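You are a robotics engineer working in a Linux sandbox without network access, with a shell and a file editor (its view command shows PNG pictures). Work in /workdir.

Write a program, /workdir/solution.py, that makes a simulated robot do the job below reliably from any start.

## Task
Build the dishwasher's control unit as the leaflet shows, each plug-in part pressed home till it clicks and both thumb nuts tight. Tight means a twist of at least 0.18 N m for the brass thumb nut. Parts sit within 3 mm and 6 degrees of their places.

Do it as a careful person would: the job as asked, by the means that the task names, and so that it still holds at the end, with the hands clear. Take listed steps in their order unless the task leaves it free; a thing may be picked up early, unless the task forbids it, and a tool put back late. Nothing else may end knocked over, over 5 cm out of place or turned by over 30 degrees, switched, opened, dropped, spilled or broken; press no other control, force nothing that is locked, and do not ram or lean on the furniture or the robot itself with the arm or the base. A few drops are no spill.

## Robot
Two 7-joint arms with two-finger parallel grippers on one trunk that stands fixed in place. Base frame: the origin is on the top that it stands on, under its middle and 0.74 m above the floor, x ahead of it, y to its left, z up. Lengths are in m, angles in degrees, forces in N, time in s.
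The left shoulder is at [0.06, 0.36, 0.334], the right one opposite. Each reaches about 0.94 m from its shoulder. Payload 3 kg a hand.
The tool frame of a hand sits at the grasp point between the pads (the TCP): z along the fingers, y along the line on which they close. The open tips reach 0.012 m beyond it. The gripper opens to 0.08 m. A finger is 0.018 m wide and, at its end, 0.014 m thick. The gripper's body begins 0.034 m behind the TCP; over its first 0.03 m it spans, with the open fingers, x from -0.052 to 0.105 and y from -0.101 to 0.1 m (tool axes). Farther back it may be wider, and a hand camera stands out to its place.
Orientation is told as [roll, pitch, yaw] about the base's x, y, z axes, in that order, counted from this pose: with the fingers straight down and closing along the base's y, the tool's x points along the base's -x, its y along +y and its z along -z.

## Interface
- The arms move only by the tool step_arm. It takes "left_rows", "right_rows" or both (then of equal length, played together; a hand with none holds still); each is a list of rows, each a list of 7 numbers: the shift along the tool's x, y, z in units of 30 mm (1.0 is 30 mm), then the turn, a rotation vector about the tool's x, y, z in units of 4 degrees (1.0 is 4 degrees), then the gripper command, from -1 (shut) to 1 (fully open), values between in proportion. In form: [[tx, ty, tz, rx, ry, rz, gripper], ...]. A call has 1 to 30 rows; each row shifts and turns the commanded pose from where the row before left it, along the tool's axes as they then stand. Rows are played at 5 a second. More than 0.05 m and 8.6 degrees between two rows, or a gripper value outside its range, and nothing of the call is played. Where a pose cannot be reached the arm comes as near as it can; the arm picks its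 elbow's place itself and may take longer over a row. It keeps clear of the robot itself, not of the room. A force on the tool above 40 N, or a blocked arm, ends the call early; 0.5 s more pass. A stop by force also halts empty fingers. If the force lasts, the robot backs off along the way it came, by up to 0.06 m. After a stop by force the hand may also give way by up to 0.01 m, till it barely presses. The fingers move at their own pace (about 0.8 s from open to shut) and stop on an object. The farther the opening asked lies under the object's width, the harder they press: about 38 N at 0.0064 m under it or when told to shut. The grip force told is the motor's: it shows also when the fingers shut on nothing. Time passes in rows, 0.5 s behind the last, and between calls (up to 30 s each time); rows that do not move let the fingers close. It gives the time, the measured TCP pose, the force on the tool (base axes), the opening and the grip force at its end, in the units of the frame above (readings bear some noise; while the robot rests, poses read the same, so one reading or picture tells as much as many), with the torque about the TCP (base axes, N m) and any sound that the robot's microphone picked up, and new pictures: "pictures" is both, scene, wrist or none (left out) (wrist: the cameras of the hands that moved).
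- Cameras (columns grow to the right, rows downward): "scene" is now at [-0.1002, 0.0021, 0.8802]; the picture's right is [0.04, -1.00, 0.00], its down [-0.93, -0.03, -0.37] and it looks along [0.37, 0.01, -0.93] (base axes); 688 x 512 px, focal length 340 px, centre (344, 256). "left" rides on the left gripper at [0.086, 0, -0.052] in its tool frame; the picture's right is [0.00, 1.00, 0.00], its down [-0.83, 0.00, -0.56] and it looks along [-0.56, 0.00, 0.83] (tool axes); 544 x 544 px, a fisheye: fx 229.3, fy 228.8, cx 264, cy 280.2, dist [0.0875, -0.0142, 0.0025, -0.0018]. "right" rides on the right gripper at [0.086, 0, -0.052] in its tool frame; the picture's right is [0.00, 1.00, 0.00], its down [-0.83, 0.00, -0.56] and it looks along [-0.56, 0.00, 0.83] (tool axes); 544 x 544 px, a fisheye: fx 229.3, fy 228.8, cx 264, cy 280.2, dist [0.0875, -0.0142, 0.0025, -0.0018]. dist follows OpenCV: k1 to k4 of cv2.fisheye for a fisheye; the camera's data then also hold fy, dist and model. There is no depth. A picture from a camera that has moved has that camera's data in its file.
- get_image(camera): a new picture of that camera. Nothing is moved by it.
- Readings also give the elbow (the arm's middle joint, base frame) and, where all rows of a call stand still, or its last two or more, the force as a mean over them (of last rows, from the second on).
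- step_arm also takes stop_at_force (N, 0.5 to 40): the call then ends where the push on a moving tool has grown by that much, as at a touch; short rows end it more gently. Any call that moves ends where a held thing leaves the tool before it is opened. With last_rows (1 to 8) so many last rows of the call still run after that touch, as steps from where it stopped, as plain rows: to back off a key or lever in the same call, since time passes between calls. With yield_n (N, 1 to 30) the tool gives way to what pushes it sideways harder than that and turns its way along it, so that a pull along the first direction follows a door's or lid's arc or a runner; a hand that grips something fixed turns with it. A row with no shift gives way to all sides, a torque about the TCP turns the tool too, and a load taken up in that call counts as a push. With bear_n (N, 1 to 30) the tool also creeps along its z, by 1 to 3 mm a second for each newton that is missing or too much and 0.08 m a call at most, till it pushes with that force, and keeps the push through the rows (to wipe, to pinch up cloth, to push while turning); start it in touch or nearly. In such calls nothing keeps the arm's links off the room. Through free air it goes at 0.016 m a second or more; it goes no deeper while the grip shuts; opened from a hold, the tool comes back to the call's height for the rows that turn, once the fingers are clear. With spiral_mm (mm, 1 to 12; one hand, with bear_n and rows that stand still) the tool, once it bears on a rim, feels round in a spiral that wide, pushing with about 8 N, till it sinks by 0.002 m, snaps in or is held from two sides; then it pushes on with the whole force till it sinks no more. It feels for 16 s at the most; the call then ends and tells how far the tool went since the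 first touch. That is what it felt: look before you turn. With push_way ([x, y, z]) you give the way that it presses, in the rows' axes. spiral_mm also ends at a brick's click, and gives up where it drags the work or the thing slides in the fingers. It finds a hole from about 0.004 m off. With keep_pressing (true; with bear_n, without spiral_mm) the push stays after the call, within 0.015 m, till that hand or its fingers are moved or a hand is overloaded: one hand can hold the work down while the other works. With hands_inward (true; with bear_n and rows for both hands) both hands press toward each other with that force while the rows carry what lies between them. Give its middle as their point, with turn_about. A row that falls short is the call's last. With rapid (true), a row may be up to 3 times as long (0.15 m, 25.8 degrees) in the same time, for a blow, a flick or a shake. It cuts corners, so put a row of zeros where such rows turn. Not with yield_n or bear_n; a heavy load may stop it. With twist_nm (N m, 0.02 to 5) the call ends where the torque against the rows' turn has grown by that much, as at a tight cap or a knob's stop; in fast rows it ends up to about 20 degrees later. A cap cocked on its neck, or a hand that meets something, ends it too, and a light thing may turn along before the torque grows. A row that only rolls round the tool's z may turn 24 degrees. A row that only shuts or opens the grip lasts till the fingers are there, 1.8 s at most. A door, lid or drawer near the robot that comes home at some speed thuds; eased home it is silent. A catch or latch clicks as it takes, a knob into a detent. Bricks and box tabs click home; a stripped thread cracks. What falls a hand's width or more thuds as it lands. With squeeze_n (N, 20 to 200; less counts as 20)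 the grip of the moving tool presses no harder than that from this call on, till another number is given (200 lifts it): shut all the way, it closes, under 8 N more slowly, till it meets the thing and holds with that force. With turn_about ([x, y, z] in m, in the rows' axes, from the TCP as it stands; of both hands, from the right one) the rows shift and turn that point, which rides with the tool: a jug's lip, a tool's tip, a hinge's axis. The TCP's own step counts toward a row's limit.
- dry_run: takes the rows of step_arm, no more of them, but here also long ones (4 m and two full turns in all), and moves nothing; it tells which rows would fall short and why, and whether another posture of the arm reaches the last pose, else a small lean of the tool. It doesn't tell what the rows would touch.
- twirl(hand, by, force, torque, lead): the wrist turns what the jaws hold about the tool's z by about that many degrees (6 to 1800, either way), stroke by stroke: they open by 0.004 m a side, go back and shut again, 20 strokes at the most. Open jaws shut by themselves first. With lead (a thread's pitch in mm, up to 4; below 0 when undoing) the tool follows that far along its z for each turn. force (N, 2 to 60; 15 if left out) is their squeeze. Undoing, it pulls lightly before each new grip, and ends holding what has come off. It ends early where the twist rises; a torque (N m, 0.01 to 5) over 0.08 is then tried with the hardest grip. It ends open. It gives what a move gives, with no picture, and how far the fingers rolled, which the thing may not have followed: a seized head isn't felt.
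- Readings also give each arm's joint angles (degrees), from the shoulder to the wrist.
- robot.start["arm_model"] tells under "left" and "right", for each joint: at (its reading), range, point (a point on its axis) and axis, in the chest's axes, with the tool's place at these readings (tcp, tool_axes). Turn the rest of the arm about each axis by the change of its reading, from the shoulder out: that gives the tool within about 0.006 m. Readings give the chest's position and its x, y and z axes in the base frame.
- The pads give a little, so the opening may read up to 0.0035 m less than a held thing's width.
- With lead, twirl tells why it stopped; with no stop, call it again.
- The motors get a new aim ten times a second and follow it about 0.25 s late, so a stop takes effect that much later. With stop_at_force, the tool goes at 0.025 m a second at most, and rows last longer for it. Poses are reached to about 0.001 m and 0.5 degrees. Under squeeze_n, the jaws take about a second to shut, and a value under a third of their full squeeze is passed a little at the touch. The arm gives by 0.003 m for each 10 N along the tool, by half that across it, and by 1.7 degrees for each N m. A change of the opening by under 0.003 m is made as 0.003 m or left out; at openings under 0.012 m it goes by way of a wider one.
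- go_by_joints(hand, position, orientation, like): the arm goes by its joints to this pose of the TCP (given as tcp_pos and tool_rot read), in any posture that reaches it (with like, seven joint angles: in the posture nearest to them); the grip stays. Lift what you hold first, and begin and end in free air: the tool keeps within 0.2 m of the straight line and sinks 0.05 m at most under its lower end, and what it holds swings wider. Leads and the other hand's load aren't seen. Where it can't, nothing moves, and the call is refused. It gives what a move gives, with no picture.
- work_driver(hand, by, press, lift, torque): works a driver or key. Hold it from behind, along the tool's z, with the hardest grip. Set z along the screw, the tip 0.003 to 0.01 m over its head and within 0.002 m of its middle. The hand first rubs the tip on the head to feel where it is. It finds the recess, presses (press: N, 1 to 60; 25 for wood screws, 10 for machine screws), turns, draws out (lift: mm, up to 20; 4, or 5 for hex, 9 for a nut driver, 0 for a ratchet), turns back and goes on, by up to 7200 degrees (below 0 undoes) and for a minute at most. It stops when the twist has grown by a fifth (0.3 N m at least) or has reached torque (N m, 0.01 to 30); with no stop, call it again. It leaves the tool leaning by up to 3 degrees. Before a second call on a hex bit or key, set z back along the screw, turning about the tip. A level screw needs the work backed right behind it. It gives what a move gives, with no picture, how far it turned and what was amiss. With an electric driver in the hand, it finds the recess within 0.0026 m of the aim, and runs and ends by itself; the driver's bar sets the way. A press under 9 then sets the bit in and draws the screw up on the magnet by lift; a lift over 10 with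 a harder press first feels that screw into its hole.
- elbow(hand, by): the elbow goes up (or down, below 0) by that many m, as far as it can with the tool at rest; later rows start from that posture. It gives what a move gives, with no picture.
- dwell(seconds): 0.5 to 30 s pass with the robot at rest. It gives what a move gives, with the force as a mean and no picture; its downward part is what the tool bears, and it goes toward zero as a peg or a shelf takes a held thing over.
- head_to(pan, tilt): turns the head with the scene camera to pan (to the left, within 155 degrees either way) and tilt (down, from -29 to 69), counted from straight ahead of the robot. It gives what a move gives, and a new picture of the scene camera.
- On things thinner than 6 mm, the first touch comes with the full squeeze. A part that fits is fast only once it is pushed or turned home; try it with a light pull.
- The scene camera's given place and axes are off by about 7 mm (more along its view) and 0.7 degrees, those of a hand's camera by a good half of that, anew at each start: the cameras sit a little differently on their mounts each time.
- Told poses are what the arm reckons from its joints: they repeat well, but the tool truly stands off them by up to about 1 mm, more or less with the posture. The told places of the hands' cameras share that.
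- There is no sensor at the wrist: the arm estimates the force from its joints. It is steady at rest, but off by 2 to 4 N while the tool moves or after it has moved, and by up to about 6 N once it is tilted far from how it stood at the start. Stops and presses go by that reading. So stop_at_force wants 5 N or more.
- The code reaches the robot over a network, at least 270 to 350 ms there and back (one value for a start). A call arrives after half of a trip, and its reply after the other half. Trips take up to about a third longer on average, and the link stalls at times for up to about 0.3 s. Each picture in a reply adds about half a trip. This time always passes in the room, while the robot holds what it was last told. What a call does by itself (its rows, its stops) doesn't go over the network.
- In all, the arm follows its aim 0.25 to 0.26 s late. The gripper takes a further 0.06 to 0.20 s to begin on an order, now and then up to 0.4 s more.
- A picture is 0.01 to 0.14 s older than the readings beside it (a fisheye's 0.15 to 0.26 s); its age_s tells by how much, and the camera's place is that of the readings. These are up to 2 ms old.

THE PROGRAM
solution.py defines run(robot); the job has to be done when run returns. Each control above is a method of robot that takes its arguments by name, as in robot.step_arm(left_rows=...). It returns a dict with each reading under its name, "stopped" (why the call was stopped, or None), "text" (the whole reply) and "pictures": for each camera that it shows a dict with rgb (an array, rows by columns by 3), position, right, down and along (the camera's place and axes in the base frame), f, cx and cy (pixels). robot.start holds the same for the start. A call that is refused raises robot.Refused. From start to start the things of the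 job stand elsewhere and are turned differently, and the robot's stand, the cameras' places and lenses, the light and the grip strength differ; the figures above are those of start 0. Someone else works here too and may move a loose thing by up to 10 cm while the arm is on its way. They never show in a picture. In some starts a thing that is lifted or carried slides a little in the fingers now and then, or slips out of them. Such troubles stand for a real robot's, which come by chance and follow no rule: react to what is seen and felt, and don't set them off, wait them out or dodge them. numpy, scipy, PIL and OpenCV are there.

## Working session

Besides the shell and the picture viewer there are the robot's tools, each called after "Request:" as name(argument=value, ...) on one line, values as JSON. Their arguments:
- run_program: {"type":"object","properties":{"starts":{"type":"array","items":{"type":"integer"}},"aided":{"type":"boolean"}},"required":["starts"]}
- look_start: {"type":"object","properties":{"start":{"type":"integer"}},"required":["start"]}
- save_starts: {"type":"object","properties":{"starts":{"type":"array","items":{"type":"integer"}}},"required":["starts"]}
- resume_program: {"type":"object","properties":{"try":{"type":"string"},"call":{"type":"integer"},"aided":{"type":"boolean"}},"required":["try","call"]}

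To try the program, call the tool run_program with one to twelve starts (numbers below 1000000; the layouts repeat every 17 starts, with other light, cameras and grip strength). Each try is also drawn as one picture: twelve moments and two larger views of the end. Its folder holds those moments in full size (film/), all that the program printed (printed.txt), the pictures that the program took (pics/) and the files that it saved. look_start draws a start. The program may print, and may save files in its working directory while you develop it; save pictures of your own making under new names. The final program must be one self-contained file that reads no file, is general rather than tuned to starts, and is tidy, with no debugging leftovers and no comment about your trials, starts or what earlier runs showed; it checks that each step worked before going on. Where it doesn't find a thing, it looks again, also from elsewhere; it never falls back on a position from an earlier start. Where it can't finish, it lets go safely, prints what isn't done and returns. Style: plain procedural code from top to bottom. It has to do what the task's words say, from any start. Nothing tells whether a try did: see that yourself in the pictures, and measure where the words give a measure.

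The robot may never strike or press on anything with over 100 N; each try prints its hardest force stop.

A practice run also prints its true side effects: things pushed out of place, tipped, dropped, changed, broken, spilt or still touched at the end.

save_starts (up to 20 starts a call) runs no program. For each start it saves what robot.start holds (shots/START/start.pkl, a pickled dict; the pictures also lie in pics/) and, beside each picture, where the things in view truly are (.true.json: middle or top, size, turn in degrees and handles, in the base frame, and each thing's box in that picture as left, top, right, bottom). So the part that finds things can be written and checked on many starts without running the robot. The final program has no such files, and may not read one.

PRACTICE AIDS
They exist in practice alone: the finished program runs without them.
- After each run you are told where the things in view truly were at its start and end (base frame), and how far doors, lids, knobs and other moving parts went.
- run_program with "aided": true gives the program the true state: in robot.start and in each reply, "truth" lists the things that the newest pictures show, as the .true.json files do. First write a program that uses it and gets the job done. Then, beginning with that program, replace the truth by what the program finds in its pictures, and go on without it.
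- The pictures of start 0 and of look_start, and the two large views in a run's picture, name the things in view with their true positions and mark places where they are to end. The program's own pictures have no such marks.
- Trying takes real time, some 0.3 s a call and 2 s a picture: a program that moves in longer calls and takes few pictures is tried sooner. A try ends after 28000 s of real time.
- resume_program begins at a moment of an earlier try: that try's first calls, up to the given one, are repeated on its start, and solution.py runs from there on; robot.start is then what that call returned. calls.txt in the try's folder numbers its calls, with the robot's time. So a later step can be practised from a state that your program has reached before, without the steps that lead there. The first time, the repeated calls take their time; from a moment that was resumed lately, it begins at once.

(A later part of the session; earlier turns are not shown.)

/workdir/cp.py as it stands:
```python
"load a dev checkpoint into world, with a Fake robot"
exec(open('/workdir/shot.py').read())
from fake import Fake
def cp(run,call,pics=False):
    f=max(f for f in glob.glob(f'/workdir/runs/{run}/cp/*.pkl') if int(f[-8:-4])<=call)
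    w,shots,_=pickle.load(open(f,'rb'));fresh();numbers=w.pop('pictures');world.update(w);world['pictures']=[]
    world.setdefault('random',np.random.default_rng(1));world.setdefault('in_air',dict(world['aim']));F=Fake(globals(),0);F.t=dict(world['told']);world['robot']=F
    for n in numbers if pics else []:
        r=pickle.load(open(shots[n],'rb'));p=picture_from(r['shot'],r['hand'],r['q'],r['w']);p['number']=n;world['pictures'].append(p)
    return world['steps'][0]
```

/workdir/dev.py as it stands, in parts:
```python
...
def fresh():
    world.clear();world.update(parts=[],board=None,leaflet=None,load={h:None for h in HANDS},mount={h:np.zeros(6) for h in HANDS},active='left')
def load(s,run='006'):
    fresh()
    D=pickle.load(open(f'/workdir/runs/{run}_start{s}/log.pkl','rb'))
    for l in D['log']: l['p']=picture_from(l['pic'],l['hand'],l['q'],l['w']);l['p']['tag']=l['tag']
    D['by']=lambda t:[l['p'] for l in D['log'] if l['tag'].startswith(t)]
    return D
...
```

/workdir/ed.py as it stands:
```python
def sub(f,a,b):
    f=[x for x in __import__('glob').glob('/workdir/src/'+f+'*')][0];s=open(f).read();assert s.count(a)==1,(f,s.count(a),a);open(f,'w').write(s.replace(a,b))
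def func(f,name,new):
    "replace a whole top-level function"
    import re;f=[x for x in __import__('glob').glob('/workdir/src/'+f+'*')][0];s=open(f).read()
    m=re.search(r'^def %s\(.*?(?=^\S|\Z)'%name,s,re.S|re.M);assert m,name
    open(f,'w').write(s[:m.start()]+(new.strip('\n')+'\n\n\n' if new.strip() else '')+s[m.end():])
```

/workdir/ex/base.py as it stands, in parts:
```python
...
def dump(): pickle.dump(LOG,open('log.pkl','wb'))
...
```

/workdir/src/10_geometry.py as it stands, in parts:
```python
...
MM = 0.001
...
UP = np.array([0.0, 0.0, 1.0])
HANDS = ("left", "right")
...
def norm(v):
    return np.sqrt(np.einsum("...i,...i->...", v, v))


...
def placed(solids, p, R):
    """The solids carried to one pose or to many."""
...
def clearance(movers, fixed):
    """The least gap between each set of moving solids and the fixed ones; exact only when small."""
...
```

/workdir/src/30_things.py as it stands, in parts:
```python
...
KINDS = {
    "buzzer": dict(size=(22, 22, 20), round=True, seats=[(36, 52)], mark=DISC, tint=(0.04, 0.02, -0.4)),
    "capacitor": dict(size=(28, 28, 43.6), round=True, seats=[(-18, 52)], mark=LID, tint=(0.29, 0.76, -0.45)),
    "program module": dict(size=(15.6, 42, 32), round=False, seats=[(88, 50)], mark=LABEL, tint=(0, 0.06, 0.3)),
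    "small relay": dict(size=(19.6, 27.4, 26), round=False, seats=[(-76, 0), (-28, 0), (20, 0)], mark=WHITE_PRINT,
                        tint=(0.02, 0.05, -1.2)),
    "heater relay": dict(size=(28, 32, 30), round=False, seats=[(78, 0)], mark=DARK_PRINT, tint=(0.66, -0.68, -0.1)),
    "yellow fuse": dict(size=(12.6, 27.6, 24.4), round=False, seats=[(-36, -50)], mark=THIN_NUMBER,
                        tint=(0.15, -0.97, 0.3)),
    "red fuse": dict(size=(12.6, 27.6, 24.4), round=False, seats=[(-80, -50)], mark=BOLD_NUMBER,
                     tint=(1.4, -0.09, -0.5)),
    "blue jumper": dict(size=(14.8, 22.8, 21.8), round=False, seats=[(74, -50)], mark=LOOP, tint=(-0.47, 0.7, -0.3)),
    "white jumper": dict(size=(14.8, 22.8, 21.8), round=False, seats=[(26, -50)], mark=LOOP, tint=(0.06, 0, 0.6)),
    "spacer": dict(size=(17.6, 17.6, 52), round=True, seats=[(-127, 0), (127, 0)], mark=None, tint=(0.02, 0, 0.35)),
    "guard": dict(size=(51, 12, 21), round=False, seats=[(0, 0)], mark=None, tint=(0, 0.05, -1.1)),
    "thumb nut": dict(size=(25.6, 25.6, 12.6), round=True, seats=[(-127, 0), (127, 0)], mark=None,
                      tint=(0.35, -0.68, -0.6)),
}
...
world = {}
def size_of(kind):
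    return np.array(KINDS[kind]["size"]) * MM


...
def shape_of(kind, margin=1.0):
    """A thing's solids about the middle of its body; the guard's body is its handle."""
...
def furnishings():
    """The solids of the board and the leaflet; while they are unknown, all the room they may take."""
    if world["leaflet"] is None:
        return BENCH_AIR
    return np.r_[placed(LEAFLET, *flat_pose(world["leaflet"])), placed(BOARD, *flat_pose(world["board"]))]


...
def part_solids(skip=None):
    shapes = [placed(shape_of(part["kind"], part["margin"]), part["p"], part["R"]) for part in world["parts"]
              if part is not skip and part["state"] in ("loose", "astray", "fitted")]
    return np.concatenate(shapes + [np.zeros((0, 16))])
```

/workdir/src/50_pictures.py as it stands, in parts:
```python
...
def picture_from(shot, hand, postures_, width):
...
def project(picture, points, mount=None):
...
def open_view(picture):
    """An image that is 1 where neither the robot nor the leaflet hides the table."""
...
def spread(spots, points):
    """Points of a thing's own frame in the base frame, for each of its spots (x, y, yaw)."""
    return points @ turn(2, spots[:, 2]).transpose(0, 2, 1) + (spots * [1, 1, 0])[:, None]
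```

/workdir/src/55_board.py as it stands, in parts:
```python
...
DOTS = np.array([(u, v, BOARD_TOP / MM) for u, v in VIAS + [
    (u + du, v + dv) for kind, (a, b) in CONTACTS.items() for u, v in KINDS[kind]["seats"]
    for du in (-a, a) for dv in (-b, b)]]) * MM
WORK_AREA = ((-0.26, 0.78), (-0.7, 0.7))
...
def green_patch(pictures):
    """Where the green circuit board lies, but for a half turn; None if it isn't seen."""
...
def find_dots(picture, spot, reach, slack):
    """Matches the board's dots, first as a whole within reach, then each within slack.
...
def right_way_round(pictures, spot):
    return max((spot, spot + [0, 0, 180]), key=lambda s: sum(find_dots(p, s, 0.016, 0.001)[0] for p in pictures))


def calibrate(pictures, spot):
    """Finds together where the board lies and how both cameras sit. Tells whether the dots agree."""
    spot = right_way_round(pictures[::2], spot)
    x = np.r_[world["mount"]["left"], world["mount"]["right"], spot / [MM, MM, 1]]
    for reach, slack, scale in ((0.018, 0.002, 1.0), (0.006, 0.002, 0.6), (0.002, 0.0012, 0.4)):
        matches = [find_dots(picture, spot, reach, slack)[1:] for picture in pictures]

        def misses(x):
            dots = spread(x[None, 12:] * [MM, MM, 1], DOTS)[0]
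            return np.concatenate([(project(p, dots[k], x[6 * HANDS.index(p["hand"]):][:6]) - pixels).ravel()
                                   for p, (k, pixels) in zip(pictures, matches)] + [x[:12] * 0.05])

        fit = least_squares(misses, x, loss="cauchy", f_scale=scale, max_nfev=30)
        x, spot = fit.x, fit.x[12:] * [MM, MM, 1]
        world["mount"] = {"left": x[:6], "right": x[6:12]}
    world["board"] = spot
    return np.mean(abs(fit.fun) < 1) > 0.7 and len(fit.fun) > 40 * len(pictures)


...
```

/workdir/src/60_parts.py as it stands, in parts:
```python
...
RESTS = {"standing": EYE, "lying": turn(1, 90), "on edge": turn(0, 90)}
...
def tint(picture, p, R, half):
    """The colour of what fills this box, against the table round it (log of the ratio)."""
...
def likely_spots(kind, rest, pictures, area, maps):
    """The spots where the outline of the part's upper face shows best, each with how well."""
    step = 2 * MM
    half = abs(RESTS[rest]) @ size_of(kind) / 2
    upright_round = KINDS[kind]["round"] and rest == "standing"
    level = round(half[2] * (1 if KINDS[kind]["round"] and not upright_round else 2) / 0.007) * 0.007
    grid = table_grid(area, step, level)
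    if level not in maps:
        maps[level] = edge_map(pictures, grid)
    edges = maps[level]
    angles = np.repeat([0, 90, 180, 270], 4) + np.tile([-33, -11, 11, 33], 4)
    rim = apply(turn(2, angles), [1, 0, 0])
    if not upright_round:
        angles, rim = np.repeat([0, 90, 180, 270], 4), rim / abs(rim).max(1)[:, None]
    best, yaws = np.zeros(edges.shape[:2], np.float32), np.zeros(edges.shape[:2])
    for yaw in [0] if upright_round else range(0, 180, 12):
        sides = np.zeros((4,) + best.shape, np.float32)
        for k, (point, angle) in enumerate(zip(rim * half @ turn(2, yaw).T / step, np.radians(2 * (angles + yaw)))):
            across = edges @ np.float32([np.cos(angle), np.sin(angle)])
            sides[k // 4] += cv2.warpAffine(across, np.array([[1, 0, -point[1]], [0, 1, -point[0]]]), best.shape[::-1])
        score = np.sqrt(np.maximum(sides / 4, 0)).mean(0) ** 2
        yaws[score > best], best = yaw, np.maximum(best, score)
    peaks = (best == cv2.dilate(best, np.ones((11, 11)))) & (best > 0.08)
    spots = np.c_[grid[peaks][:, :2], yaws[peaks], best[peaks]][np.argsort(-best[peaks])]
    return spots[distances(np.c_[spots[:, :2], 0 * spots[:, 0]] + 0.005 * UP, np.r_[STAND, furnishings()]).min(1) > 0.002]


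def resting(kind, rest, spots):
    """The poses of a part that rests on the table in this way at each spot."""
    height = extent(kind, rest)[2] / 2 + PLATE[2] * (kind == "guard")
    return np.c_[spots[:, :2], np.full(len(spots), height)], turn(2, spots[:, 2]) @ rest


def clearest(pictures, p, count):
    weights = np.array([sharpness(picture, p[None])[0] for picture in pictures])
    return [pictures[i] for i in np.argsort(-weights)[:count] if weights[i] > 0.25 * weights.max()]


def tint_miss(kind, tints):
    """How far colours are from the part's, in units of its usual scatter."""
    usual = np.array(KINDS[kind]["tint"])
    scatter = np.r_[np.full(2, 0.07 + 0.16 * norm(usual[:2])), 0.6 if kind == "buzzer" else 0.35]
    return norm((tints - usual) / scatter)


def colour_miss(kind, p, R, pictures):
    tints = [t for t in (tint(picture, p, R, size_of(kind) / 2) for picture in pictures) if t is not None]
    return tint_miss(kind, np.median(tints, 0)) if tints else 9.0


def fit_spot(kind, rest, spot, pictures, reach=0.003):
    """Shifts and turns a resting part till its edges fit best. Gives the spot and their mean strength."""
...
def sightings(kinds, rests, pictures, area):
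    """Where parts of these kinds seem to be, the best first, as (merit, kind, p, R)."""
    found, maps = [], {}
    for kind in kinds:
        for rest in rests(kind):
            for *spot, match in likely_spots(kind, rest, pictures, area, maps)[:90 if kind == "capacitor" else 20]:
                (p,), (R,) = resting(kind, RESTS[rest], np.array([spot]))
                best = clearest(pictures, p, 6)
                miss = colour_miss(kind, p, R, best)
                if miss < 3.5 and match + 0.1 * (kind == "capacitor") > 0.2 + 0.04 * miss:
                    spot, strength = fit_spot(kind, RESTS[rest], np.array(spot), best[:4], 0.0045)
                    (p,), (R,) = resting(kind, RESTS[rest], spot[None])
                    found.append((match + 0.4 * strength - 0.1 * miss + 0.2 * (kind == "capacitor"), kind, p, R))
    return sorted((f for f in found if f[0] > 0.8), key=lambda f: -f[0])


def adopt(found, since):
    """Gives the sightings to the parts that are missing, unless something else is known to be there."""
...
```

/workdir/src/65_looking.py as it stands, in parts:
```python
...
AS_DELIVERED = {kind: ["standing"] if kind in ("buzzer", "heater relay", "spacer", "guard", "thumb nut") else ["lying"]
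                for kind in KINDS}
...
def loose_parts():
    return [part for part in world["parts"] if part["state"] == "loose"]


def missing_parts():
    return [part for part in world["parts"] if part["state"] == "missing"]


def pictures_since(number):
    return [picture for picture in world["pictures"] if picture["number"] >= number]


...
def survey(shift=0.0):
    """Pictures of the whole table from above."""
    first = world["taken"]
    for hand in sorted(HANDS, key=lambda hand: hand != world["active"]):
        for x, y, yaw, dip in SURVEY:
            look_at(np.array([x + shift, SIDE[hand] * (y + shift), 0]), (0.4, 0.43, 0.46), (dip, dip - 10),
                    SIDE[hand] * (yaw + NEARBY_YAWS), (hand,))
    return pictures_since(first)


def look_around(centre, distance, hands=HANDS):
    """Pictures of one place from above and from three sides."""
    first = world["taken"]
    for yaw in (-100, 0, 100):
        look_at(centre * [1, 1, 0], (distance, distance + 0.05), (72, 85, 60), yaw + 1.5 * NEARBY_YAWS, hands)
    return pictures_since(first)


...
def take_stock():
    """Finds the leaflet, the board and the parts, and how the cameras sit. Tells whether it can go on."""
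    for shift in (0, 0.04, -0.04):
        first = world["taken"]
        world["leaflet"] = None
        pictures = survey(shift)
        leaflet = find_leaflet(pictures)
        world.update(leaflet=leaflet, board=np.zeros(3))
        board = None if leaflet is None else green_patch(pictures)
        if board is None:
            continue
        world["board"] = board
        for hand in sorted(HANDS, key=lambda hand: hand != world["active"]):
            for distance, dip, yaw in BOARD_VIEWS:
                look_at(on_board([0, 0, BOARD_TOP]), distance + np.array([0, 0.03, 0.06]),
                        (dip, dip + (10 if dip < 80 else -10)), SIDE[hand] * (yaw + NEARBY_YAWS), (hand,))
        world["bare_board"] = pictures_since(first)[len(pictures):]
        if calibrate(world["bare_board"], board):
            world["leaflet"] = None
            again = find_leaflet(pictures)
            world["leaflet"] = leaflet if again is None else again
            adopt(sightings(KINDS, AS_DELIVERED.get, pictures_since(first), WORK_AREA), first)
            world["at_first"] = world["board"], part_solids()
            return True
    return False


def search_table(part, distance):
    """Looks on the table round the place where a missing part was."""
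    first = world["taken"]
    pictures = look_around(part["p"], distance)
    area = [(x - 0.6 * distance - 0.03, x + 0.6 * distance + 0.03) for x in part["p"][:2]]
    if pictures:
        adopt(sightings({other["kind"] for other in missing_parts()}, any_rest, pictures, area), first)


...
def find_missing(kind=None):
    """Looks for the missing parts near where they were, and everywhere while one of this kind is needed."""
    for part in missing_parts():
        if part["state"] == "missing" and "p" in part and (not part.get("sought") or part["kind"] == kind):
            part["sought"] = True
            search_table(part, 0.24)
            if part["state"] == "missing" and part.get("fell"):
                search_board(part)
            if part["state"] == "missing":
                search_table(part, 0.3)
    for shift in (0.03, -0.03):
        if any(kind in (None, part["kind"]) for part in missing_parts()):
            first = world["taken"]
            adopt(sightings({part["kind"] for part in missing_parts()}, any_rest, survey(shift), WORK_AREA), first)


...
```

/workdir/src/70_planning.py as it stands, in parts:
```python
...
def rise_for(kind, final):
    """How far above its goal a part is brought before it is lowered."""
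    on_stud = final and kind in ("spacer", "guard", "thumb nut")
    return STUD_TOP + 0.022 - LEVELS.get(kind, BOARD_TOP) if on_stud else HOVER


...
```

View /workdir/v/a.png

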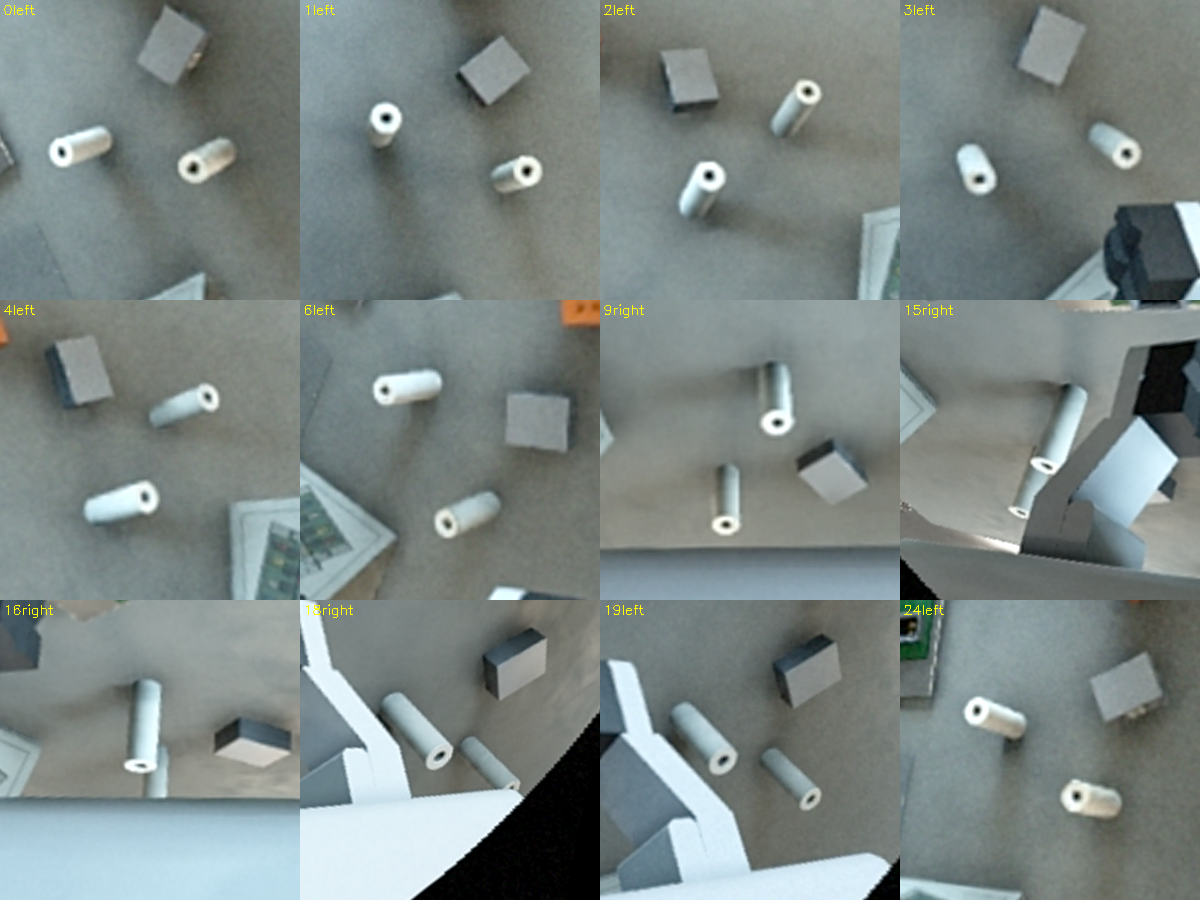

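```bash
cd /workdir && cat > t20.py <<'E'
"survey perception offline: t20.py run..."
exec(open('/workdir/cp.py').read())
import json
def survey_of(run):
    f=sorted(glob.glob(f'/workdir/runs/{run}/cp/*.pkl'))[0];w=pickle.load(open(f,'rb'))[0]
    P=[]
    for n in range(40):
        r=pickle.load(open(f'/workdir/runs/{run}/shots/{n:03d}.pkl','rb')) if __import__('os').path.exists(f'/workdir/runs/{run}/shots/{n:03d}.pkl') else None
        if r is None or any(p['state']!='missing' for p in r['parts']): break
        p=picture_from(r['shot'],r['hand'],r['q'],r['w']);p['number']=n;p['board']=r['leaflet'] is not None;P.append(p)
    fresh();world.update(leaflet=w['leaflet'],board=w['board'],mount=w['mount'],parts=[dict(kind=k,state='missing') for k in KINDS for _ in KINDS[k]['seats']])
    n=int(run.split('start')[1])%17
    T={(x['name'],tuple(x['centre'])):x for p in glob.glob(f'/workdir/shots/{n}/pics/*.true.json') for x in json.load(open(p))['things']}
    return P,list(T.values())
if __name__=='__main__':
  for run in sys.argv[1:]:
    P,T=survey_of(run);print(run,len(P),world['mount']['left'].round(2),world['mount']['right'].round(2))
    out=''
    for p in P:
        s,k,px=find_dots(p,world['board'],.004,.002)
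        e=project(p,spread(world['board'][None],DOTS[k])[0])-px
        out+=' %s%d:%d(%.1f,%.1f)'%(p['hand'][0],p['number'],len(k),*np.median(e,0)) if len(k)>8 else ''
    print(out)
E
python3 t20.py 014_start19 014_start23 014_start37
```

```text
014_start19 24 [ 0.73 -1.05  0.24 -0.03  0.47 -1.83] [-2.98  0.03  1.31 -0.46  1.09 -0.99]
 l0:24(0.7,-2.0) l2:69(0.6,-1.4) l3:51(-1.4,-2.4) l4:71(-0.7,1.3) l5:31(-2.0,2.4) l6:25(0.1,-0.9) r7:19(0.4,-1.6) r8:19(-2.6,0.8) r9:57(-1.8,2.1) r11:57(-2.6,-0.8) r13:19(0.0,2.3) r14:72(0.0,-0.0) r15:72(-0.2,-0.2) r16:75(-0.2,-0.1) r17:70(0.2,0.0) r18:70(0.4,0.2) l19:75(-0.0,0.1) l20:72(-0.1,0.6) l21:68(-0.2,0.3) l22:72(0.2,-0.2) l23:72(0.1,-0.2)
014_start23 24 [-3.62  0.89  3.07  0.01  0.55 -0.59] [-2.73 -2.43 -0.89 -0.28  0.18 -0.69]
 l0:67(0.0,-2.1) l1:67(1.4,-0.7) l2:62(0.7,0.0) l3:65(-0.2,-0.5) l4:70(-0.3,0.9) l5:65(-0.6,1.2) l6:65(0.5,-1.4) r7:35(-0.7,1.7) r8:61(0.7,1.8) r9:44(-0.8,0.6) r10:13(-1.2,1.1) r11:65(-1.0,-0.2) r12:29(-1.0,-0.9) r13:17(-0.6,-0.3) r14:69(-0.1,-0.1) r15:72(-0.1,-0.0) r16:75(-0.4,-0.1) r17:71(0.3,0.0) r18:70(0.3,0.1) l19:75(0.0,0.1) l20:69(-0.1,0.5) l21:73(-0.1,0.3) l22:73(0.4,-0.0) l23:75(-0.1,-0.4)
014_start37 24 [ 0.47 -1.85  5.55 -0.48 -0.1  -0.11] [-3.37 -1.58  7.65  0.14 -0.   -0.46]
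 l0:47(-0.4,-1.1) l1:67(0.9,-0.8) l2:73(0.2,-0.6) l3:33(-0.4,-0.6) l4:58(-0.4,0.2) l5:27(-0.7,0.3) l6:48(-0.3,-1.0) r7:39(-0.4,1.3) r8:65(0.6,1.1) r9:51(-0.0,0.7) r10:27(-0.5,1.3) r11:56(-0.3,0.1) r12:15(-0.3,-0.8) r13:46(1.0,1.5) r14:71(0.1,-0.0) r15:70(0.3,0.1) r16:70(0.1,0.0) r17:74(-0.2,-0.3) r18:69(-0.1,0.1) l19:72(-0.1,-0.1) l20:72(0.1,-0.2) l21:70(-0.1,0.0) l22:71(-0.0,0.0) l23:72(0.0,0.2)
```

```bash
cd /workdir && cat > t21.py <<'E'
import sys;a=sys.argv;sys.argv=a[:1];exec(open('/workdir/t20.py').read().replace("if __name__=='__main__':","if 0:"))
for run in a[1:]:
  P,T=survey_of(run);print(run,[x for x in T if 'chassis' in x['name']][0]['centre'])
  for extra in (0,1,2):
    x=np.r_[world['mount']['left'],np.zeros(4),world['mount']['right'],np.zeros(4),world['board']/[MM,MM,1]]
    def tweak(p,m): return dict(p,focus=p['focus']*(1+.01*m[6]*(extra>0)),centre=p['centre']+m[7:9]*(extra>1),lens=p['lens']+np.array([0,0,0,.01*m[9],0])*(extra>1))
    for it in range(2):
        M=[]
        for p in P:
            m=x[10*HANDS.index(p['hand']):][:10];keep=dict(world['mount']);world['mount'][p['hand']]=m[:6];open_view(p)
            M.append(find_dots(tweak(p,m),x[20:]*[MM,MM,1],.005,.002)[1:]);world['mount']=keep
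        def misses(x):
            dots=spread(x[None,20:]*[MM,MM,1],DOTS)[0]
            return np.concatenate([(project(tweak(p,m),dots[k],m[:6])-px).ravel() for p,(k,px) in zip(P,M) for m in [x[10*HANDS.index(p['hand']):][:10]] if len(k)>20]+[x[:20]*.05])
        f=least_squares(misses,x,loss='cauchy',f_scale=.5,max_nfev=20);x=f.x
    print(extra,len(f.fun),np.percentile(abs(f.fun),[50,90]).round(2),x[:10].round(1),x[10:20].round(1),x[20:].round(1))
E
python3 t21.py 014_start19 014_start23 014_start37 014_start35
```

```text
014_start19 [0.233, 0.064, 0.042]
0 2976 [0.26 0.72] [ 1.6 -0.7 -0.   0.   0.2 -0.5 -0.  -0.   0.  -0. ] [-1.4 -0.2  1.7 -0.5  0.6  0.5 -0.   0.  -0.  -0. ] [233.5  62.8 358.4]
1 2988 [0.25 0.7 ] [ 1.4 -0.9  1.1 -0.   0.3 -0.4 -0.3 -0.   0.  -0. ] [-1.8 -0.1  0.2 -0.5  0.7  0.5  0.5 -0.   0.   0. ] [233.5  62.7 358.4]
2 2766 [0.23 0.65] [ 1.3 -1.  -0.3 -0.2  0.2 -0.5  0.3 -0.4  0.5 -0.8] [-1.8 -0.3  0.  -0.4  0.4  0.4  0.7 -1.2 -0.4 -0.5] [233.5  62.7 358.5]
014_start23 [0.241, 0.156, 0.042]
0 2920 [0.23 0.64] [-3.   1.   3.1  0.   0.4 -0.1  0.   0.  -0.  -0. ] [-2.5 -2.4 -0.8 -0.3  0.1 -0.2 -0.  -0.  -0.  -0. ] [242.  156.9   1.7]
1 2912 [0.23 0.64] [-3.   1.   3.2  0.   0.4 -0.1 -0.   0.  -0.   0. ] [-2.6 -2.4 -1.2 -0.3  0.1 -0.2  0.2 -0.   0.  -0. ] [242.  156.9   1.7]
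2 2940 [0.22 0.62] [-3.2  0.9  2.  -0.1  0.4 -0.1  0.7 -0.2  0.5 -1. ] [-2.6 -2.2 -1.  -0.4 -0.4 -0.2  0.  -2.1  0.6 -0.1] [242.  156.9   1.7]
014_start37 [0.281, 0.025, 0.042]
0 2714 [0.23 0.75] [ 0.8 -1.6  5.6 -0.4 -0.2  0.2  0.   0.   0.   0. ] [-3.5 -2.2  7.7 -0.   0.  -0.1 -0.   0.  -0.  -0. ] [281.   25.  269.8]
1 2718 [0.23 0.75] [ 0.8 -1.6  5.6 -0.4 -0.2  0.2 -0.   0.   0.  -0. ] [-3.5 -2.2  7.7 -0.   0.  -0.1 -0.  -0.   0.   0. ] [281.   25.  269.8]
2 2708 [0.22 0.72] [ 0.6 -1.6  5.  -0.4 -0.5  0.2  0.3 -1.3 -0.3 -0.4] [-3.4 -2.2  7.7  0.3 -0.4 -0.2  0.  -1.6 -1.2 -0.2] [281.   25.  269.8]
014_start35 [0.298, -0.002, 0.042]
0 2748 [0.2  0.65] [ 1.2  2.6  2.2 -0.4  0.1  0.1  0.  -0.   0.   0. ] [ 2.5  0.7 -1.5  0.   0.6  0.4 -0.  -0.   0.  -0. ] [296.7  -2.2  95.6]
1 2740 [0.21 0.62] [ 1.2  2.6  2.3 -0.4  0.1  0.1 -0.1  0.  -0.  -0. ] [ 2.2  0.8 -2.6  0.   0.7  0.4  0.4 -0.  -0.   0. ] [296.7  -2.2  95.6]
2 2736 [0.2  0.59] [ 1.1  2.6  1.9 -0.5 -0.1  0.1  0.2 -0.9  0.3 -0.3] [ 2.1  0.8 -2.   0.4  0.6  0.3  0.1 -0.2 -1.4  0.3] [296.7  -2.2  95.6]
```

```bash
cd /workdir && python3 - <<'E'
from ed import *
func('55','calibrate','''
def calibrate(near, far, spot):
    """Finds together where the board lies and how both cameras sit. Tells whether the dots agree."""
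    spot = right_way_round(near[::2], spot)
    x = np.r_[world["mount"]["left"], world["mount"]["right"], spot / [MM, MM, 1]]
    for pictures, reach, slack, scale in ((near, 0.018, 0.002, 1.0), (near, 0.006, 0.002, 0.6),
                                          (near + far, 0.01, 0.002, 1.0), (near + far, 0.004, 0.0016, 0.5)):
        matches = [(picture, *find_dots(picture, spot, reach, slack)[1:]) for picture in pictures]
        matches = [match for match in matches if len(match[1]) > 25]

        def misses(x):
            dots = spread(x[None, 12:] * [MM, MM, 1], DOTS)[0]
            return np.concatenate([(project(picture, dots[k], x[6 * HANDS.index(picture["hand"]):][:6]) - pixels).ravel()
                                   for picture, k, pixels in matches] + [x[:12] * 0.05])

        fit = least_squares(misses, x, loss="cauchy", f_scale=scale, max_nfev=30)
        x, spot = fit.x, fit.x[12:] * [MM, MM, 1]
        world["mount"] = {"left": x[:6], "right": x[6:12]}
    world["board"] = spot
    return np.mean(abs(fit.fun) < 1) > 0.7 and len(fit.fun) > 60 * len(near)
''')
sub('65','calibrate(world["bare_board"], board)','calibrate(world["bare_board"], pictures, board)')
E
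cat > t21.py <<'E'
import sys;a=sys.argv;sys.argv=a[:1];exec(open('/workdir/t20.py').read().replace("if __name__=='__main__':","if 0:"))
NAME={'buzzer':'buzzer','capacitor':'capacitor','program module':'module','small relay':'small relay','heater relay':'heater','yellow fuse':'yellow','red fuse':'red fuse','blue jumper':'blue','white jumper':'white','spacer':'spacer','guard':'guard','thumb nut':'nut'}
for run in a[1:]:
    P,T=survey_of(run);old=world['mount'];world['mount']={h:np.zeros(6) for h in HANDS};t=time.time()
    far=[p for p in P if not p['board']];near=[p for p in P if p['board']]
    ok=calibrate(near,far,green_patch(far));m=world['mount']
    F=sightings(KINDS,AS_DELIVERED.get,P,WORK_AREA);got=[]
    def note(*x): got.append(x)
    adopt(F,0);E=[]
    for pt in loose_parts():
        c=[x for x in T if NAME[pt['kind']] in x['name']]
        if c: E.append(min(norm((np.array(x['centre'])-pt['p'])[:2]) for x in c)*1000)
    used=[tuple(g[2]) for g in got];false=[f for f in F if min(norm((np.array(x['centre'])-f[2])[:2]) for x in T+[dict(centre=p['p']) for p in loose_parts()])>.025]
    print(run,ok,'roll %.1f>%.1f %.1f>%.1f'%(old['left'][5],m['left'][5],old['right'][5],m['right'][5]),len(got),'low',[(g[1][:4],float(g[-1])) for g in got[-3:]],'err',np.sort(E)[[len(E)//2,-3,-2,-1]].round(1),'false',[(f[1][:4],round(float(f[0]),2)) for f in false[:2]],'%.0fs'%(time.time()-t),flush=True)
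E
export OMP_NUM_THREADS=1; (python3 t21.py 014_start{19,23,33,35,37} 010_start{18,20,24,26,29} > /tmp/b1 & python3 t21.py 012_start{2,4,5,6,8,10} 013_start{11,13,14,15,16} > /tmp/b2; wait); cat /tmp/b1 /tmp/b2
```

```text
014_start19 True roll -1.8>-0.5 -1.0>0.5 16 low [('spac', 1.25), ('spac', 1.13), ('capa', 1.07)] err [  1.2   3.9   4.5 332.3] false [] 21s
014_start23 True roll -0.6>-0.1 -0.7>-0.2 16 low [('capa', 1.2), ('spac', 1.13), ('spac', 1.07)] err [  1.    4.2   5.1 182.2] false [] 21s
014_start33 True roll -0.5>-0.6 0.5>0.3 16 low [('thum', 1.09), ('spac', 1.04), ('spac', 0.88)] err [  1.7   4.4   5.4 188.4] false [] 20s
014_start35 True roll 0.1>0.1 0.4>0.4 16 low [('capa', 1.18), ('thum', 1.17), ('smal', 1.15)] err [1.  1.9 3.  4.7] false [] 20s
014_start37 True roll -0.1>0.2 -0.5>-0.1 16 low [('capa', 1.12), ('thum', 1.08), ('spac', 1.04)] err [  1.5   4.5   4.6 315.6] false [] 20s
010_start18 True roll 0.1>0.5 -0.6>-0.2 16 low [('spac', 1.18), ('spac', 1.12), ('smal', 1.08)] err [1.2 2.3 4.1 4.6] false [] 19s
010_start20 True roll -0.8>-0.1 -0.4>0.3 16 low [('thum', 1.08), ('capa', 1.07), ('spac', 1.04)] err [  1.4   3.5   5.6 316.2] false [] 20s
010_start24 True roll -0.4>0.3 -0.5>0.0 16 low [('blue', 1.17), ('capa', 1.12), ('thum', 1.08)] err [  1.3   3.5   4.6 190.4] false [] 19s
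010_start26 True roll -0.4>0.6 -1.0>0.0 16 low [('spac', 1.26), ('capa', 1.18), ('spac', 1.14)] err [  1.2   3.8   4.1 454.9] false [] 20s
010_start29 True roll -0.2>-0.2 -0.1>0.1 16 low [('thum', 1.14), ('spac', 1.13), ('spac', 1.13)] err [  1.5   3.7   5.5 116.4] false [] 19s
012_start2 True roll -0.1>-0.0 -0.1>-0.1 16 low [('spac', 1.27), ('spac', 1.14), ('capa', 1.04)] err [  0.8   3.6   4.7 333.4] false [] 21s
012_start4 True roll -0.1>-0.2 -0.1>-0.1 16 low [('thum', 1.14), ('spac', 1.11), ('spac', 1.08)] err [  1.    4.3   4.6 263.3] false [] 21s
012_start5 True roll -0.2>-0.3 0.0>-0.0 16 low [('thum', 1.33), ('blue', 1.32), ('spac', 1.22)] err [  1.3   2.6   4.4 251.2] false [('whit', 0.83)] 20s
012_start6 True roll 0.3>0.2 0.3>0.2 16 low [('spac', 1.14), ('capa', 1.11), ('spac', 1.06)] err [  1.3   4.7   4.8 182.3] false [] 20s
012_start8 True roll 0.1>-0.1 0.1>0.0 15 low [('smal', 1.19), ('thum', 1.11), ('capa', 0.91)] err [ 1.1  3.4  5.  91.4] false [] 20s
012_start10 True roll 0.0>0.2 0.2>0.4 16 low [('smal', 1.33), ('capa', 1.21), ('thum', 1.17)] err [  0.7 363.  429.1 515.8] false [] 20s
013_start11 True roll -0.3>0.0 -0.2>0.3 16 low [('capa', 1.22), ('spac', 1.17), ('thum', 1.15)] err [  1.2   4.3   4.5 205. ] false [] 21s
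013_start13 True roll -0.2>-0.2 -0.2>-0.2 16 low [('spac', 1.09), ('capa', 1.03), ('thum', 1.03)] err [0.7 1.8 3.9 4.3] false [] 19s
013_start14 True roll 0.1>0.2 -0.1>0.1 16 low [('spac', 1.13), ('spac', 1.05), ('capa', 1.04)] err [  1.1   4.1   4.3 268. ] false [] 20s
013_start15 True roll -0.6>-0.3 -0.6>-0.3 16 low [('spac', 1.22), ('capa', 1.05), ('spac', 1.03)] err [  1.3   4.    4.4 161.4] false [] 20s
013_start16 True roll -0.3>-0.0 -0.4>0.1 16 low [('spac', 1.12), ('thum', 1.09), ('spac', 1.05)] err [  1.6   3.2   3.3 189.7] false [] 19s
```

```bash
cd /workdir && python3 - <<'E'
from ed import *
sub('60','/ 0.007) * 0.007','/ 0.004) * 0.004')
E
cat > t22.py <<'E'
import sys;a=sys.argv;sys.argv=a[:1];exec(open('/workdir/t20.py').read().replace("if __name__=='__main__':","if 0:"))
for run in a[1:]:
    P,T=survey_of(run);world['mount']={h:np.zeros(6) for h in HANDS}
    far=[p for p in P if not p['board']];near=[p for p in P if p['board']]
    calibrate(near,far,green_patch(far));maps={}
    for kind in ('spacer','capacitor'):
        rest=AS_DELIVERED[kind][0];print(run,kind,[x['centre'] for x in T if kind in x['name']])
        for rank,(*spot,match) in enumerate(likely_spots(kind,rest,P,WORK_AREA,maps)[:90]):
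            (p,),(R,)=resting(kind,RESTS[rest],np.array([spot]));best=clearest(P,p,6);miss=colour_miss(kind,p,R,best)
            if miss<3.5 and rank<(12 if kind=='spacer' else 90):
                spot,strength=fit_spot(kind,RESTS[rest],np.array(spot),best[:4],.0045);print('  ',rank,p[:2],'match %.2f miss %.1f strength %.2f'%(match,miss,strength))
E
python3 t22.py 012_start8 014_start33
```

```text
012_start8 spacer [[0.125, 0.097, 0.026], [0.473, 0.219, 0.026]]
   1 [0.474 0.22 ] match 0.70 miss 0.9 strength 1.99
   2 [-0.104 -0.642] match 0.32 miss 0.9 strength 0.92
   3 [ 0.556 -0.632] match 0.32 miss 1.6 strength 0.80
   4 [ 0.67  -0.668] match 0.32 miss 1.0 strength 1.01
   5 [ 0.752 -0.32 ] match 0.31 miss 1.4 strength 0.77
   6 [ 0.65 -0.67] match 0.31 miss 1.9 strength 0.86
   8 [-0.062 -0.592] match 0.29 miss 1.7 strength 1.09
   10 [0.074 0.444] match 0.29 miss 0.7 strength 1.35
012_start8 capacitor [[0.081, -0.218, 0.014]]
   6 [ 0.186 -0.12 ] match 0.43 miss 2.5 strength 0.94
   21 [ 0.082 -0.218] match 0.27 miss 2.7 strength 1.67
   72 [-0.174 -0.296] match 0.22 miss 3.1 strength 0.82
014_start33 spacer [[-0.091, -0.038, 0.026], [-0.082, 0.199, 0.026]]
   0 [-0.082  0.198] match 0.68 miss 2.1 strength 1.55
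   1 [-0.092 -0.038] match 0.68 miss 3.2 strength 1.61
   2 [-0.046  0.466] match 0.35 miss 2.2 strength 0.68
   3 [-0.052  0.56 ] match 0.35 miss 1.8 strength 0.76
   4 [-0.048 -0.574] match 0.34 miss 1.2 strength 0.95
   5 [-0.198 -0.258] match 0.33 miss 1.7 strength 0.88
   6 [0.74  0.304] match 0.33 miss 0.9 strength 0.69
   7 [0.052 0.46 ] match 0.32 miss 0.9 strength 1.08
   8 [-0.202 -0.324] match 0.32 miss 2.7 strength 0.72
   9 [-0.036 -0.512] match 0.31 miss 1.4 strength 0.84
   10 [-0.046  0.522] match 0.31 miss 2.8 strength 0.95
   11 [0.718 0.23 ] match 0.30 miss 1.1 strength 0.74
014_start33 capacitor [[0.493, -0.277, 0.014]]
   11 [ 0.494 -0.28 ] match 0.37 miss 0.3 strength 1.64
   19 [-0.09  0.58] match 0.32 miss 3.5 strength 1.11
```

```bash
cd /workdir && cat > t23.py <<'E'
import sys;a=sys.argv;sys.argv=a[:1];exec(open('/workdir/t20.py').read().replace("if __name__=='__main__':","if 0:"))
RUNS=[f.split('/')[-2] for f in sorted(glob.glob('/workdir/runs/01[0234]*/cp'))]
D=collections.defaultdict(list)
for run in RUNS:
    P,T=survey_of(run);w=pickle.load(open(sorted(glob.glob(f'/workdir/runs/{run}/cp/*.pkl'))[0],'rb'))[0]
    for pt in w['parts']:
        if pt['state']!='loose': continue
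        t=[x for x in (tint(p,pt['p'],pt['R'],size_of(pt['kind'])/2) for p in clearest(P,pt['p'],6)) if x is not None]
        D[pt['kind']].append(np.median(t,0))
pickle.dump(dict(D),open('/tmp/tints.pkl','wb'))
for k,v in D.items():
    v=np.array(v);m=np.array([tint_miss(k,x) for x in v]);print(k[:8],len(v),'usual',KINDS[k]['tint'],'mean',v.mean(0).round(2),'sd',v.std(0).round(2),'min',v.min(0).round(2),'max',v.max(0).round(2),'miss',np.sort(m)[-3:].round(1))
E
python3 t23.py
```

```text
buzzer 21 usual (0.04, 0.02, -0.4) mean [ 0.02  0.01 -0.41] sd [0.03 0.02 0.43] min [-0.04 -0.01 -1.36] max [0.07 0.07 0.2 ] miss [1.3 1.6 1.6]
capacito 21 usual (0.29, 0.76, -0.45) mean [ 0.28  0.73 -0.44] sd [0.03 0.06 0.24] min [ 0.2   0.59 -1.34] max [ 0.33  0.84 -0.2 ] miss [0.8 1.3 2.6]
program  21 usual (0, 0.06, 0.3) mean [-0.01  0.06  0.36] sd [0.01 0.02 0.07] min [-0.04  0.01  0.18] max [0.03 0.09 0.49] miss [0.6 0.6 0.9]
small re 63 usual (0.02, 0.05, -1.2) mean [ 0.02  0.05 -1.11] sd [0.04 0.03 0.26] min [-0.12 -0.01 -1.65] max [ 0.1   0.12 -0.35] miss [2.3 2.5 2.8]
heater r 21 usual (0.66, -0.68, -0.1) mean [ 0.65 -0.62 -0.21] sd [0.11 0.16 0.29] min [ 0.35 -0.83 -0.84] max [ 0.82 -0.15  0.25] miss [2.1 2.3 2.9]
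yellow f 21 usual (0.15, -0.97, 0.3) mean [ 0.17 -1.02  0.32] sd [0.02 0.08 0.07] min [ 0.11 -1.18  0.17] max [ 0.22 -0.83  0.44] miss [0.7 0.8 1. ]
red fuse 21 usual (1.4, -0.09, -0.5) mean [ 1.61 -0.1  -0.62] sd [0.14 0.03 0.09] min [ 1.19 -0.14 -0.76] max [ 1.83 -0.   -0.39] miss [1.3 1.3 1.7]
blue jum 21 usual (-0.47, 0.7, -0.3) mean [-0.61  0.78 -0.28] sd [0.09 0.08 0.11] min [-0.73  0.58 -0.43] max [-0.35  0.91  0.1 ] miss [1.4 1.5 1.6]
white ju 21 usual (0.06, 0, 0.6) mean [ 0.05 -0.    0.78] sd [0.01 0.02 0.1 ] min [ 0.03 -0.04  0.62] max [0.08 0.03 1.  ] miss [1.1 1.1 1.2]
spacer 40 usual (0.02, 0, 0.35) mean [ 0.02 -0.01  0.24] sd [0.04 0.05 0.4 ] min [-0.07 -0.13 -0.78] max [0.14 0.07 0.93] miss [2.9 3.3 3.5]
guard 21 usual (0, 0.05, -1.1) mean [-0.04  0.08 -1.14] sd [0.03 0.02 0.11] min [-0.09  0.04 -1.34] max [ 0.01  0.1  -0.85] miss [1.1 1.1 1.4]
thumb nu 42 usual (0.35, -0.68, -0.6) mean [ 0.32 -0.68 -0.78] sd [0.05 0.1  0.35] min [ 0.17 -0.88 -1.57] max [ 0.41 -0.41  0.07] miss [2.4 2.4 2.9]
```

```bash
cd /workdir && python3 - <<'E'
from ed import *
sub('30','tint=(0.02, 0, 0.35)','tint=(0.02, 0, 0.25)')
sub('30','tint=(0.35, -0.68, -0.6)','tint=(0.33, -0.68, -0.75)')
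sub('30','tint=(1.4, -0.09, -0.5)','tint=(1.5, -0.1, -0.55)')
sub('30','tint=(-0.47, 0.7, -0.3)','tint=(-0.55, 0.75, -0.3)')
sub('30','tint=(0.06, 0, 0.6)','tint=(0.05, 0, 0.65)')
sub('30','tint=(0.66, -0.68, -0.1)','tint=(0.65, -0.62, -0.2)')
sub('30','tint=(0.02, 0.05, -1.2)','tint=(0.02, 0.05, -1.15)')
sub('60','0.6 if kind == "buzzer" else 0.35]','0.65 if KINDS[kind]["round"] else 0.4]')
sub('60','if miss < 3.5 and match','if miss < 4 and match')
sub('60','return sorted((f for f in found if f[0] > 0.8), key=lambda f: -f[0])','return sorted(found, key=lambda sighting: -sighting[0])')
func('60','adopt','''
def is_wanted(kind, p, R):
    """Whether a part of this kind is missing, and nothing else is known to be at this place."""
    return (any(part["kind"] == kind for part in missing_parts())
            and clearance(placed(shape_of(kind, 0), p, R), np.r_[part_solids(), furnishings()]) > -0.007)


def adopt(found, since):
    """Gives the clear sightings to the parts that are missing."""
    for merit, kind, p, R in found:
        if merit > 0.82 and is_wanted(kind, p, R):
            part = min((part for part in missing_parts() if part["kind"] == kind),
                       key=lambda part: norm(part.get("p", p + UP) - p))
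            part.update(state="loose", p=p, R=R, margin=3.0, top_known=KINDS[kind]["mark"] is None, since=since,
                        sought=False, fell=False)
            part.setdefault("home", p)
            note("found", kind, p, R[:, 2].round(1), round(merit, 2))
''')
func('65','search_table','''
def search_table(place, distance):
    """Looks for the missing parts on the table round this place."""
    first = world["taken"]
    pictures = look_around(place, distance)
    area = [(x - 0.6 * distance - 0.03, x + 0.6 * distance + 0.03) for x in place[:2]]
    if pictures:
        adopt(sightings(missing_kinds(), any_rest, pictures, area), first)


def search_everywhere(shift):
    """Looks over the whole table for the missing parts, and then more closely where one may be."""
    first = world["taken"]
    found = sightings(missing_kinds(), any_rest, survey(shift), WORK_AREA)
    adopt(found, first)
    for _, kind, p, R in [sighting for sighting in found if is_wanted(*sighting[1:])][:4]:
        if is_wanted(kind, p, R):
            search_table(p, 0.24)
''')
sub('65','search_table(part, 0.24)','search_table(part["p"], 0.24)')
sub('65','search_table(part, 0.3)','search_table(part["p"], 0.3)')
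sub('65','''            first = world["taken"]
            adopt(sightings({part["kind"] for part in missing_parts()}, any_rest, survey(shift), WORK_AREA), first)
''','''            search_everywhere(shift)
''')
sub('65','def pictures_since(','''def missing_kinds():
    return sorted({part["kind"] for part in missing_parts()})


def pictures_since(''')
E
export OMP_NUM_THREADS=1; (python3 t21.py 014_start{19,23,33,35,37} 010_start{18,20,24,26,29} > /tmp/b1 & python3 t21.py 012_start{2,4,5,6,8,10} 013_start{11,13,14,15,16} > /tmp/b2; wait); cat /tmp/b1 /tmp/b2 | sed -E 's/True roll [^ ]+ [^ ]+//'
```

```text
014_start19  16 low [('guar', 1.39), ('spac', 1.31), ('capa', 1.09)] err [  1.1   3.9   4.5 332.3] false [('prog', 0.71), ('prog', 0.66)] 23s
014_start23  16 low [('heat', 1.33), ('capa', 1.23), ('spac', 1.17)] err [  1.    4.2   4.9 182.2] false [('prog', 0.7), ('capa', 0.69)] 22s
014_start33  16 low [('capa', 1.2), ('spac', 1.16), ('blue', 1.13)] err [  1.7   4.4   5.6 189.3] false [('capa', 0.85), ('guar', 0.79)] 23s
014_start35  16 low [('blue', 1.31), ('capa', 1.21), ('smal', 1.2)] err [1.  1.8 2.9 4.7] false [('buzz', 0.65), ('spac', 0.65)] 23s
014_start37  16 low [('spac', 1.21), ('capa', 1.16), ('thum', 1.14)] err [  1.6   4.4   4.6 315.8] false [('capa', 0.62), ('prog', 0.61)] 24s
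010_start18  16 low [('smal', 1.29), ('spac', 1.28), ('smal', 1.13)] err [1.2 2.2 3.9 4.8] false [('whit', 0.56), ('spac', 0.56)] 23s
010_start20  16 low [('thum', 1.17), ('thum', 1.15), ('capa', 1.12)] err [  1.6   3.4   5.6 316.3] false [('prog', 0.69), ('buzz', 0.59)] 23s
010_start24  16 low [('blue', 1.22), ('capa', 1.18), ('thum', 1.12)] err [  1.3   3.2   4.6 190.4] false [('buzz', 0.65), ('guar', 0.64)] 21s
010_start26  16 low [('capa', 1.3), ('blue', 1.3), ('guar', 1.29)] err [  1.3   3.8   4.1 454.9] false [('thum', 0.71), ('spac', 0.67)] 21s
010_start29  16 low [('heat', 1.22), ('whit', 1.22), ('blue', 1.13)] err [  1.3   3.7   5.5 116.3] false [('spac', 0.65), ('prog', 0.64)] 22s
012_start2  16 low [('guar', 1.36), ('spac', 1.3), ('capa', 1.05)] err [  1.    3.6   4.7 333.4] false [('prog', 0.68), ('spac', 0.59)] 22s
012_start4  16 low [('capa', 1.23), ('spac', 1.22), ('spac', 1.17)] err [  0.9   4.3   4.6 263.4] false [('spac', 0.65), ('prog', 0.62)] 22s
012_start5  16 low [('capa', 1.38), ('spac', 1.34), ('blue', 1.29)] err [  1.3   2.4   4.4 251.2] false [('whit', 0.85), ('capa', 0.68)] 24s
012_start6  16 low [('thum', 1.3), ('spac', 1.17), ('capa', 1.15)] err [  1.3   4.7   4.8 182.3] false [('thum', 0.7), ('buzz', 0.63)] 24s
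012_start8  16 low [('whit', 1.27), ('smal', 1.22), ('capa', 1.0)] err [ 1.1  3.4  5.1 91.4] false [('spac', 0.77), ('buzz', 0.65)] 23s
012_start10  16 low [('smal', 1.36), ('thum', 1.27), ('capa', 1.26)] err [  0.6 362.9 429.1 515.8] false [('capa', 0.73), ('spac', 0.61)] 25s
013_start11  16 low [('blue', 1.29), ('thum', 1.24), ('capa', 1.23)] err [  1.    4.3   4.5 205. ] false [('buzz', 0.64), ('buzz', 0.62)] 22s
013_start13  16 low [('buzz', 1.18), ('capa', 1.13), ('thum', 1.12)] err [0.8 1.8 3.9 4.4] false [('prog', 0.64), ('buzz', 0.6)] 21s
013_start14  16 low [('spac', 1.34), ('spac', 1.29), ('capa', 1.02)] err [  1.5   4.2   4.3 268.1] false [('buzz', 0.78), ('spac', 0.77)] 21s
013_start15  16 low [('blue', 1.31), ('spac', 1.23), ('capa', 1.08)] err [  1.4   3.9   4.3 161.3] false [('prog', 0.64), ('prog', 0.64)] 22s
013_start16  16 low [('spac', 1.21), ('capa', 1.19), ('blue', 1.17)] err [  1.6   3.2   3.3 189.6] false [('spac', 0.75), ('guar', 0.71)] 21s
```

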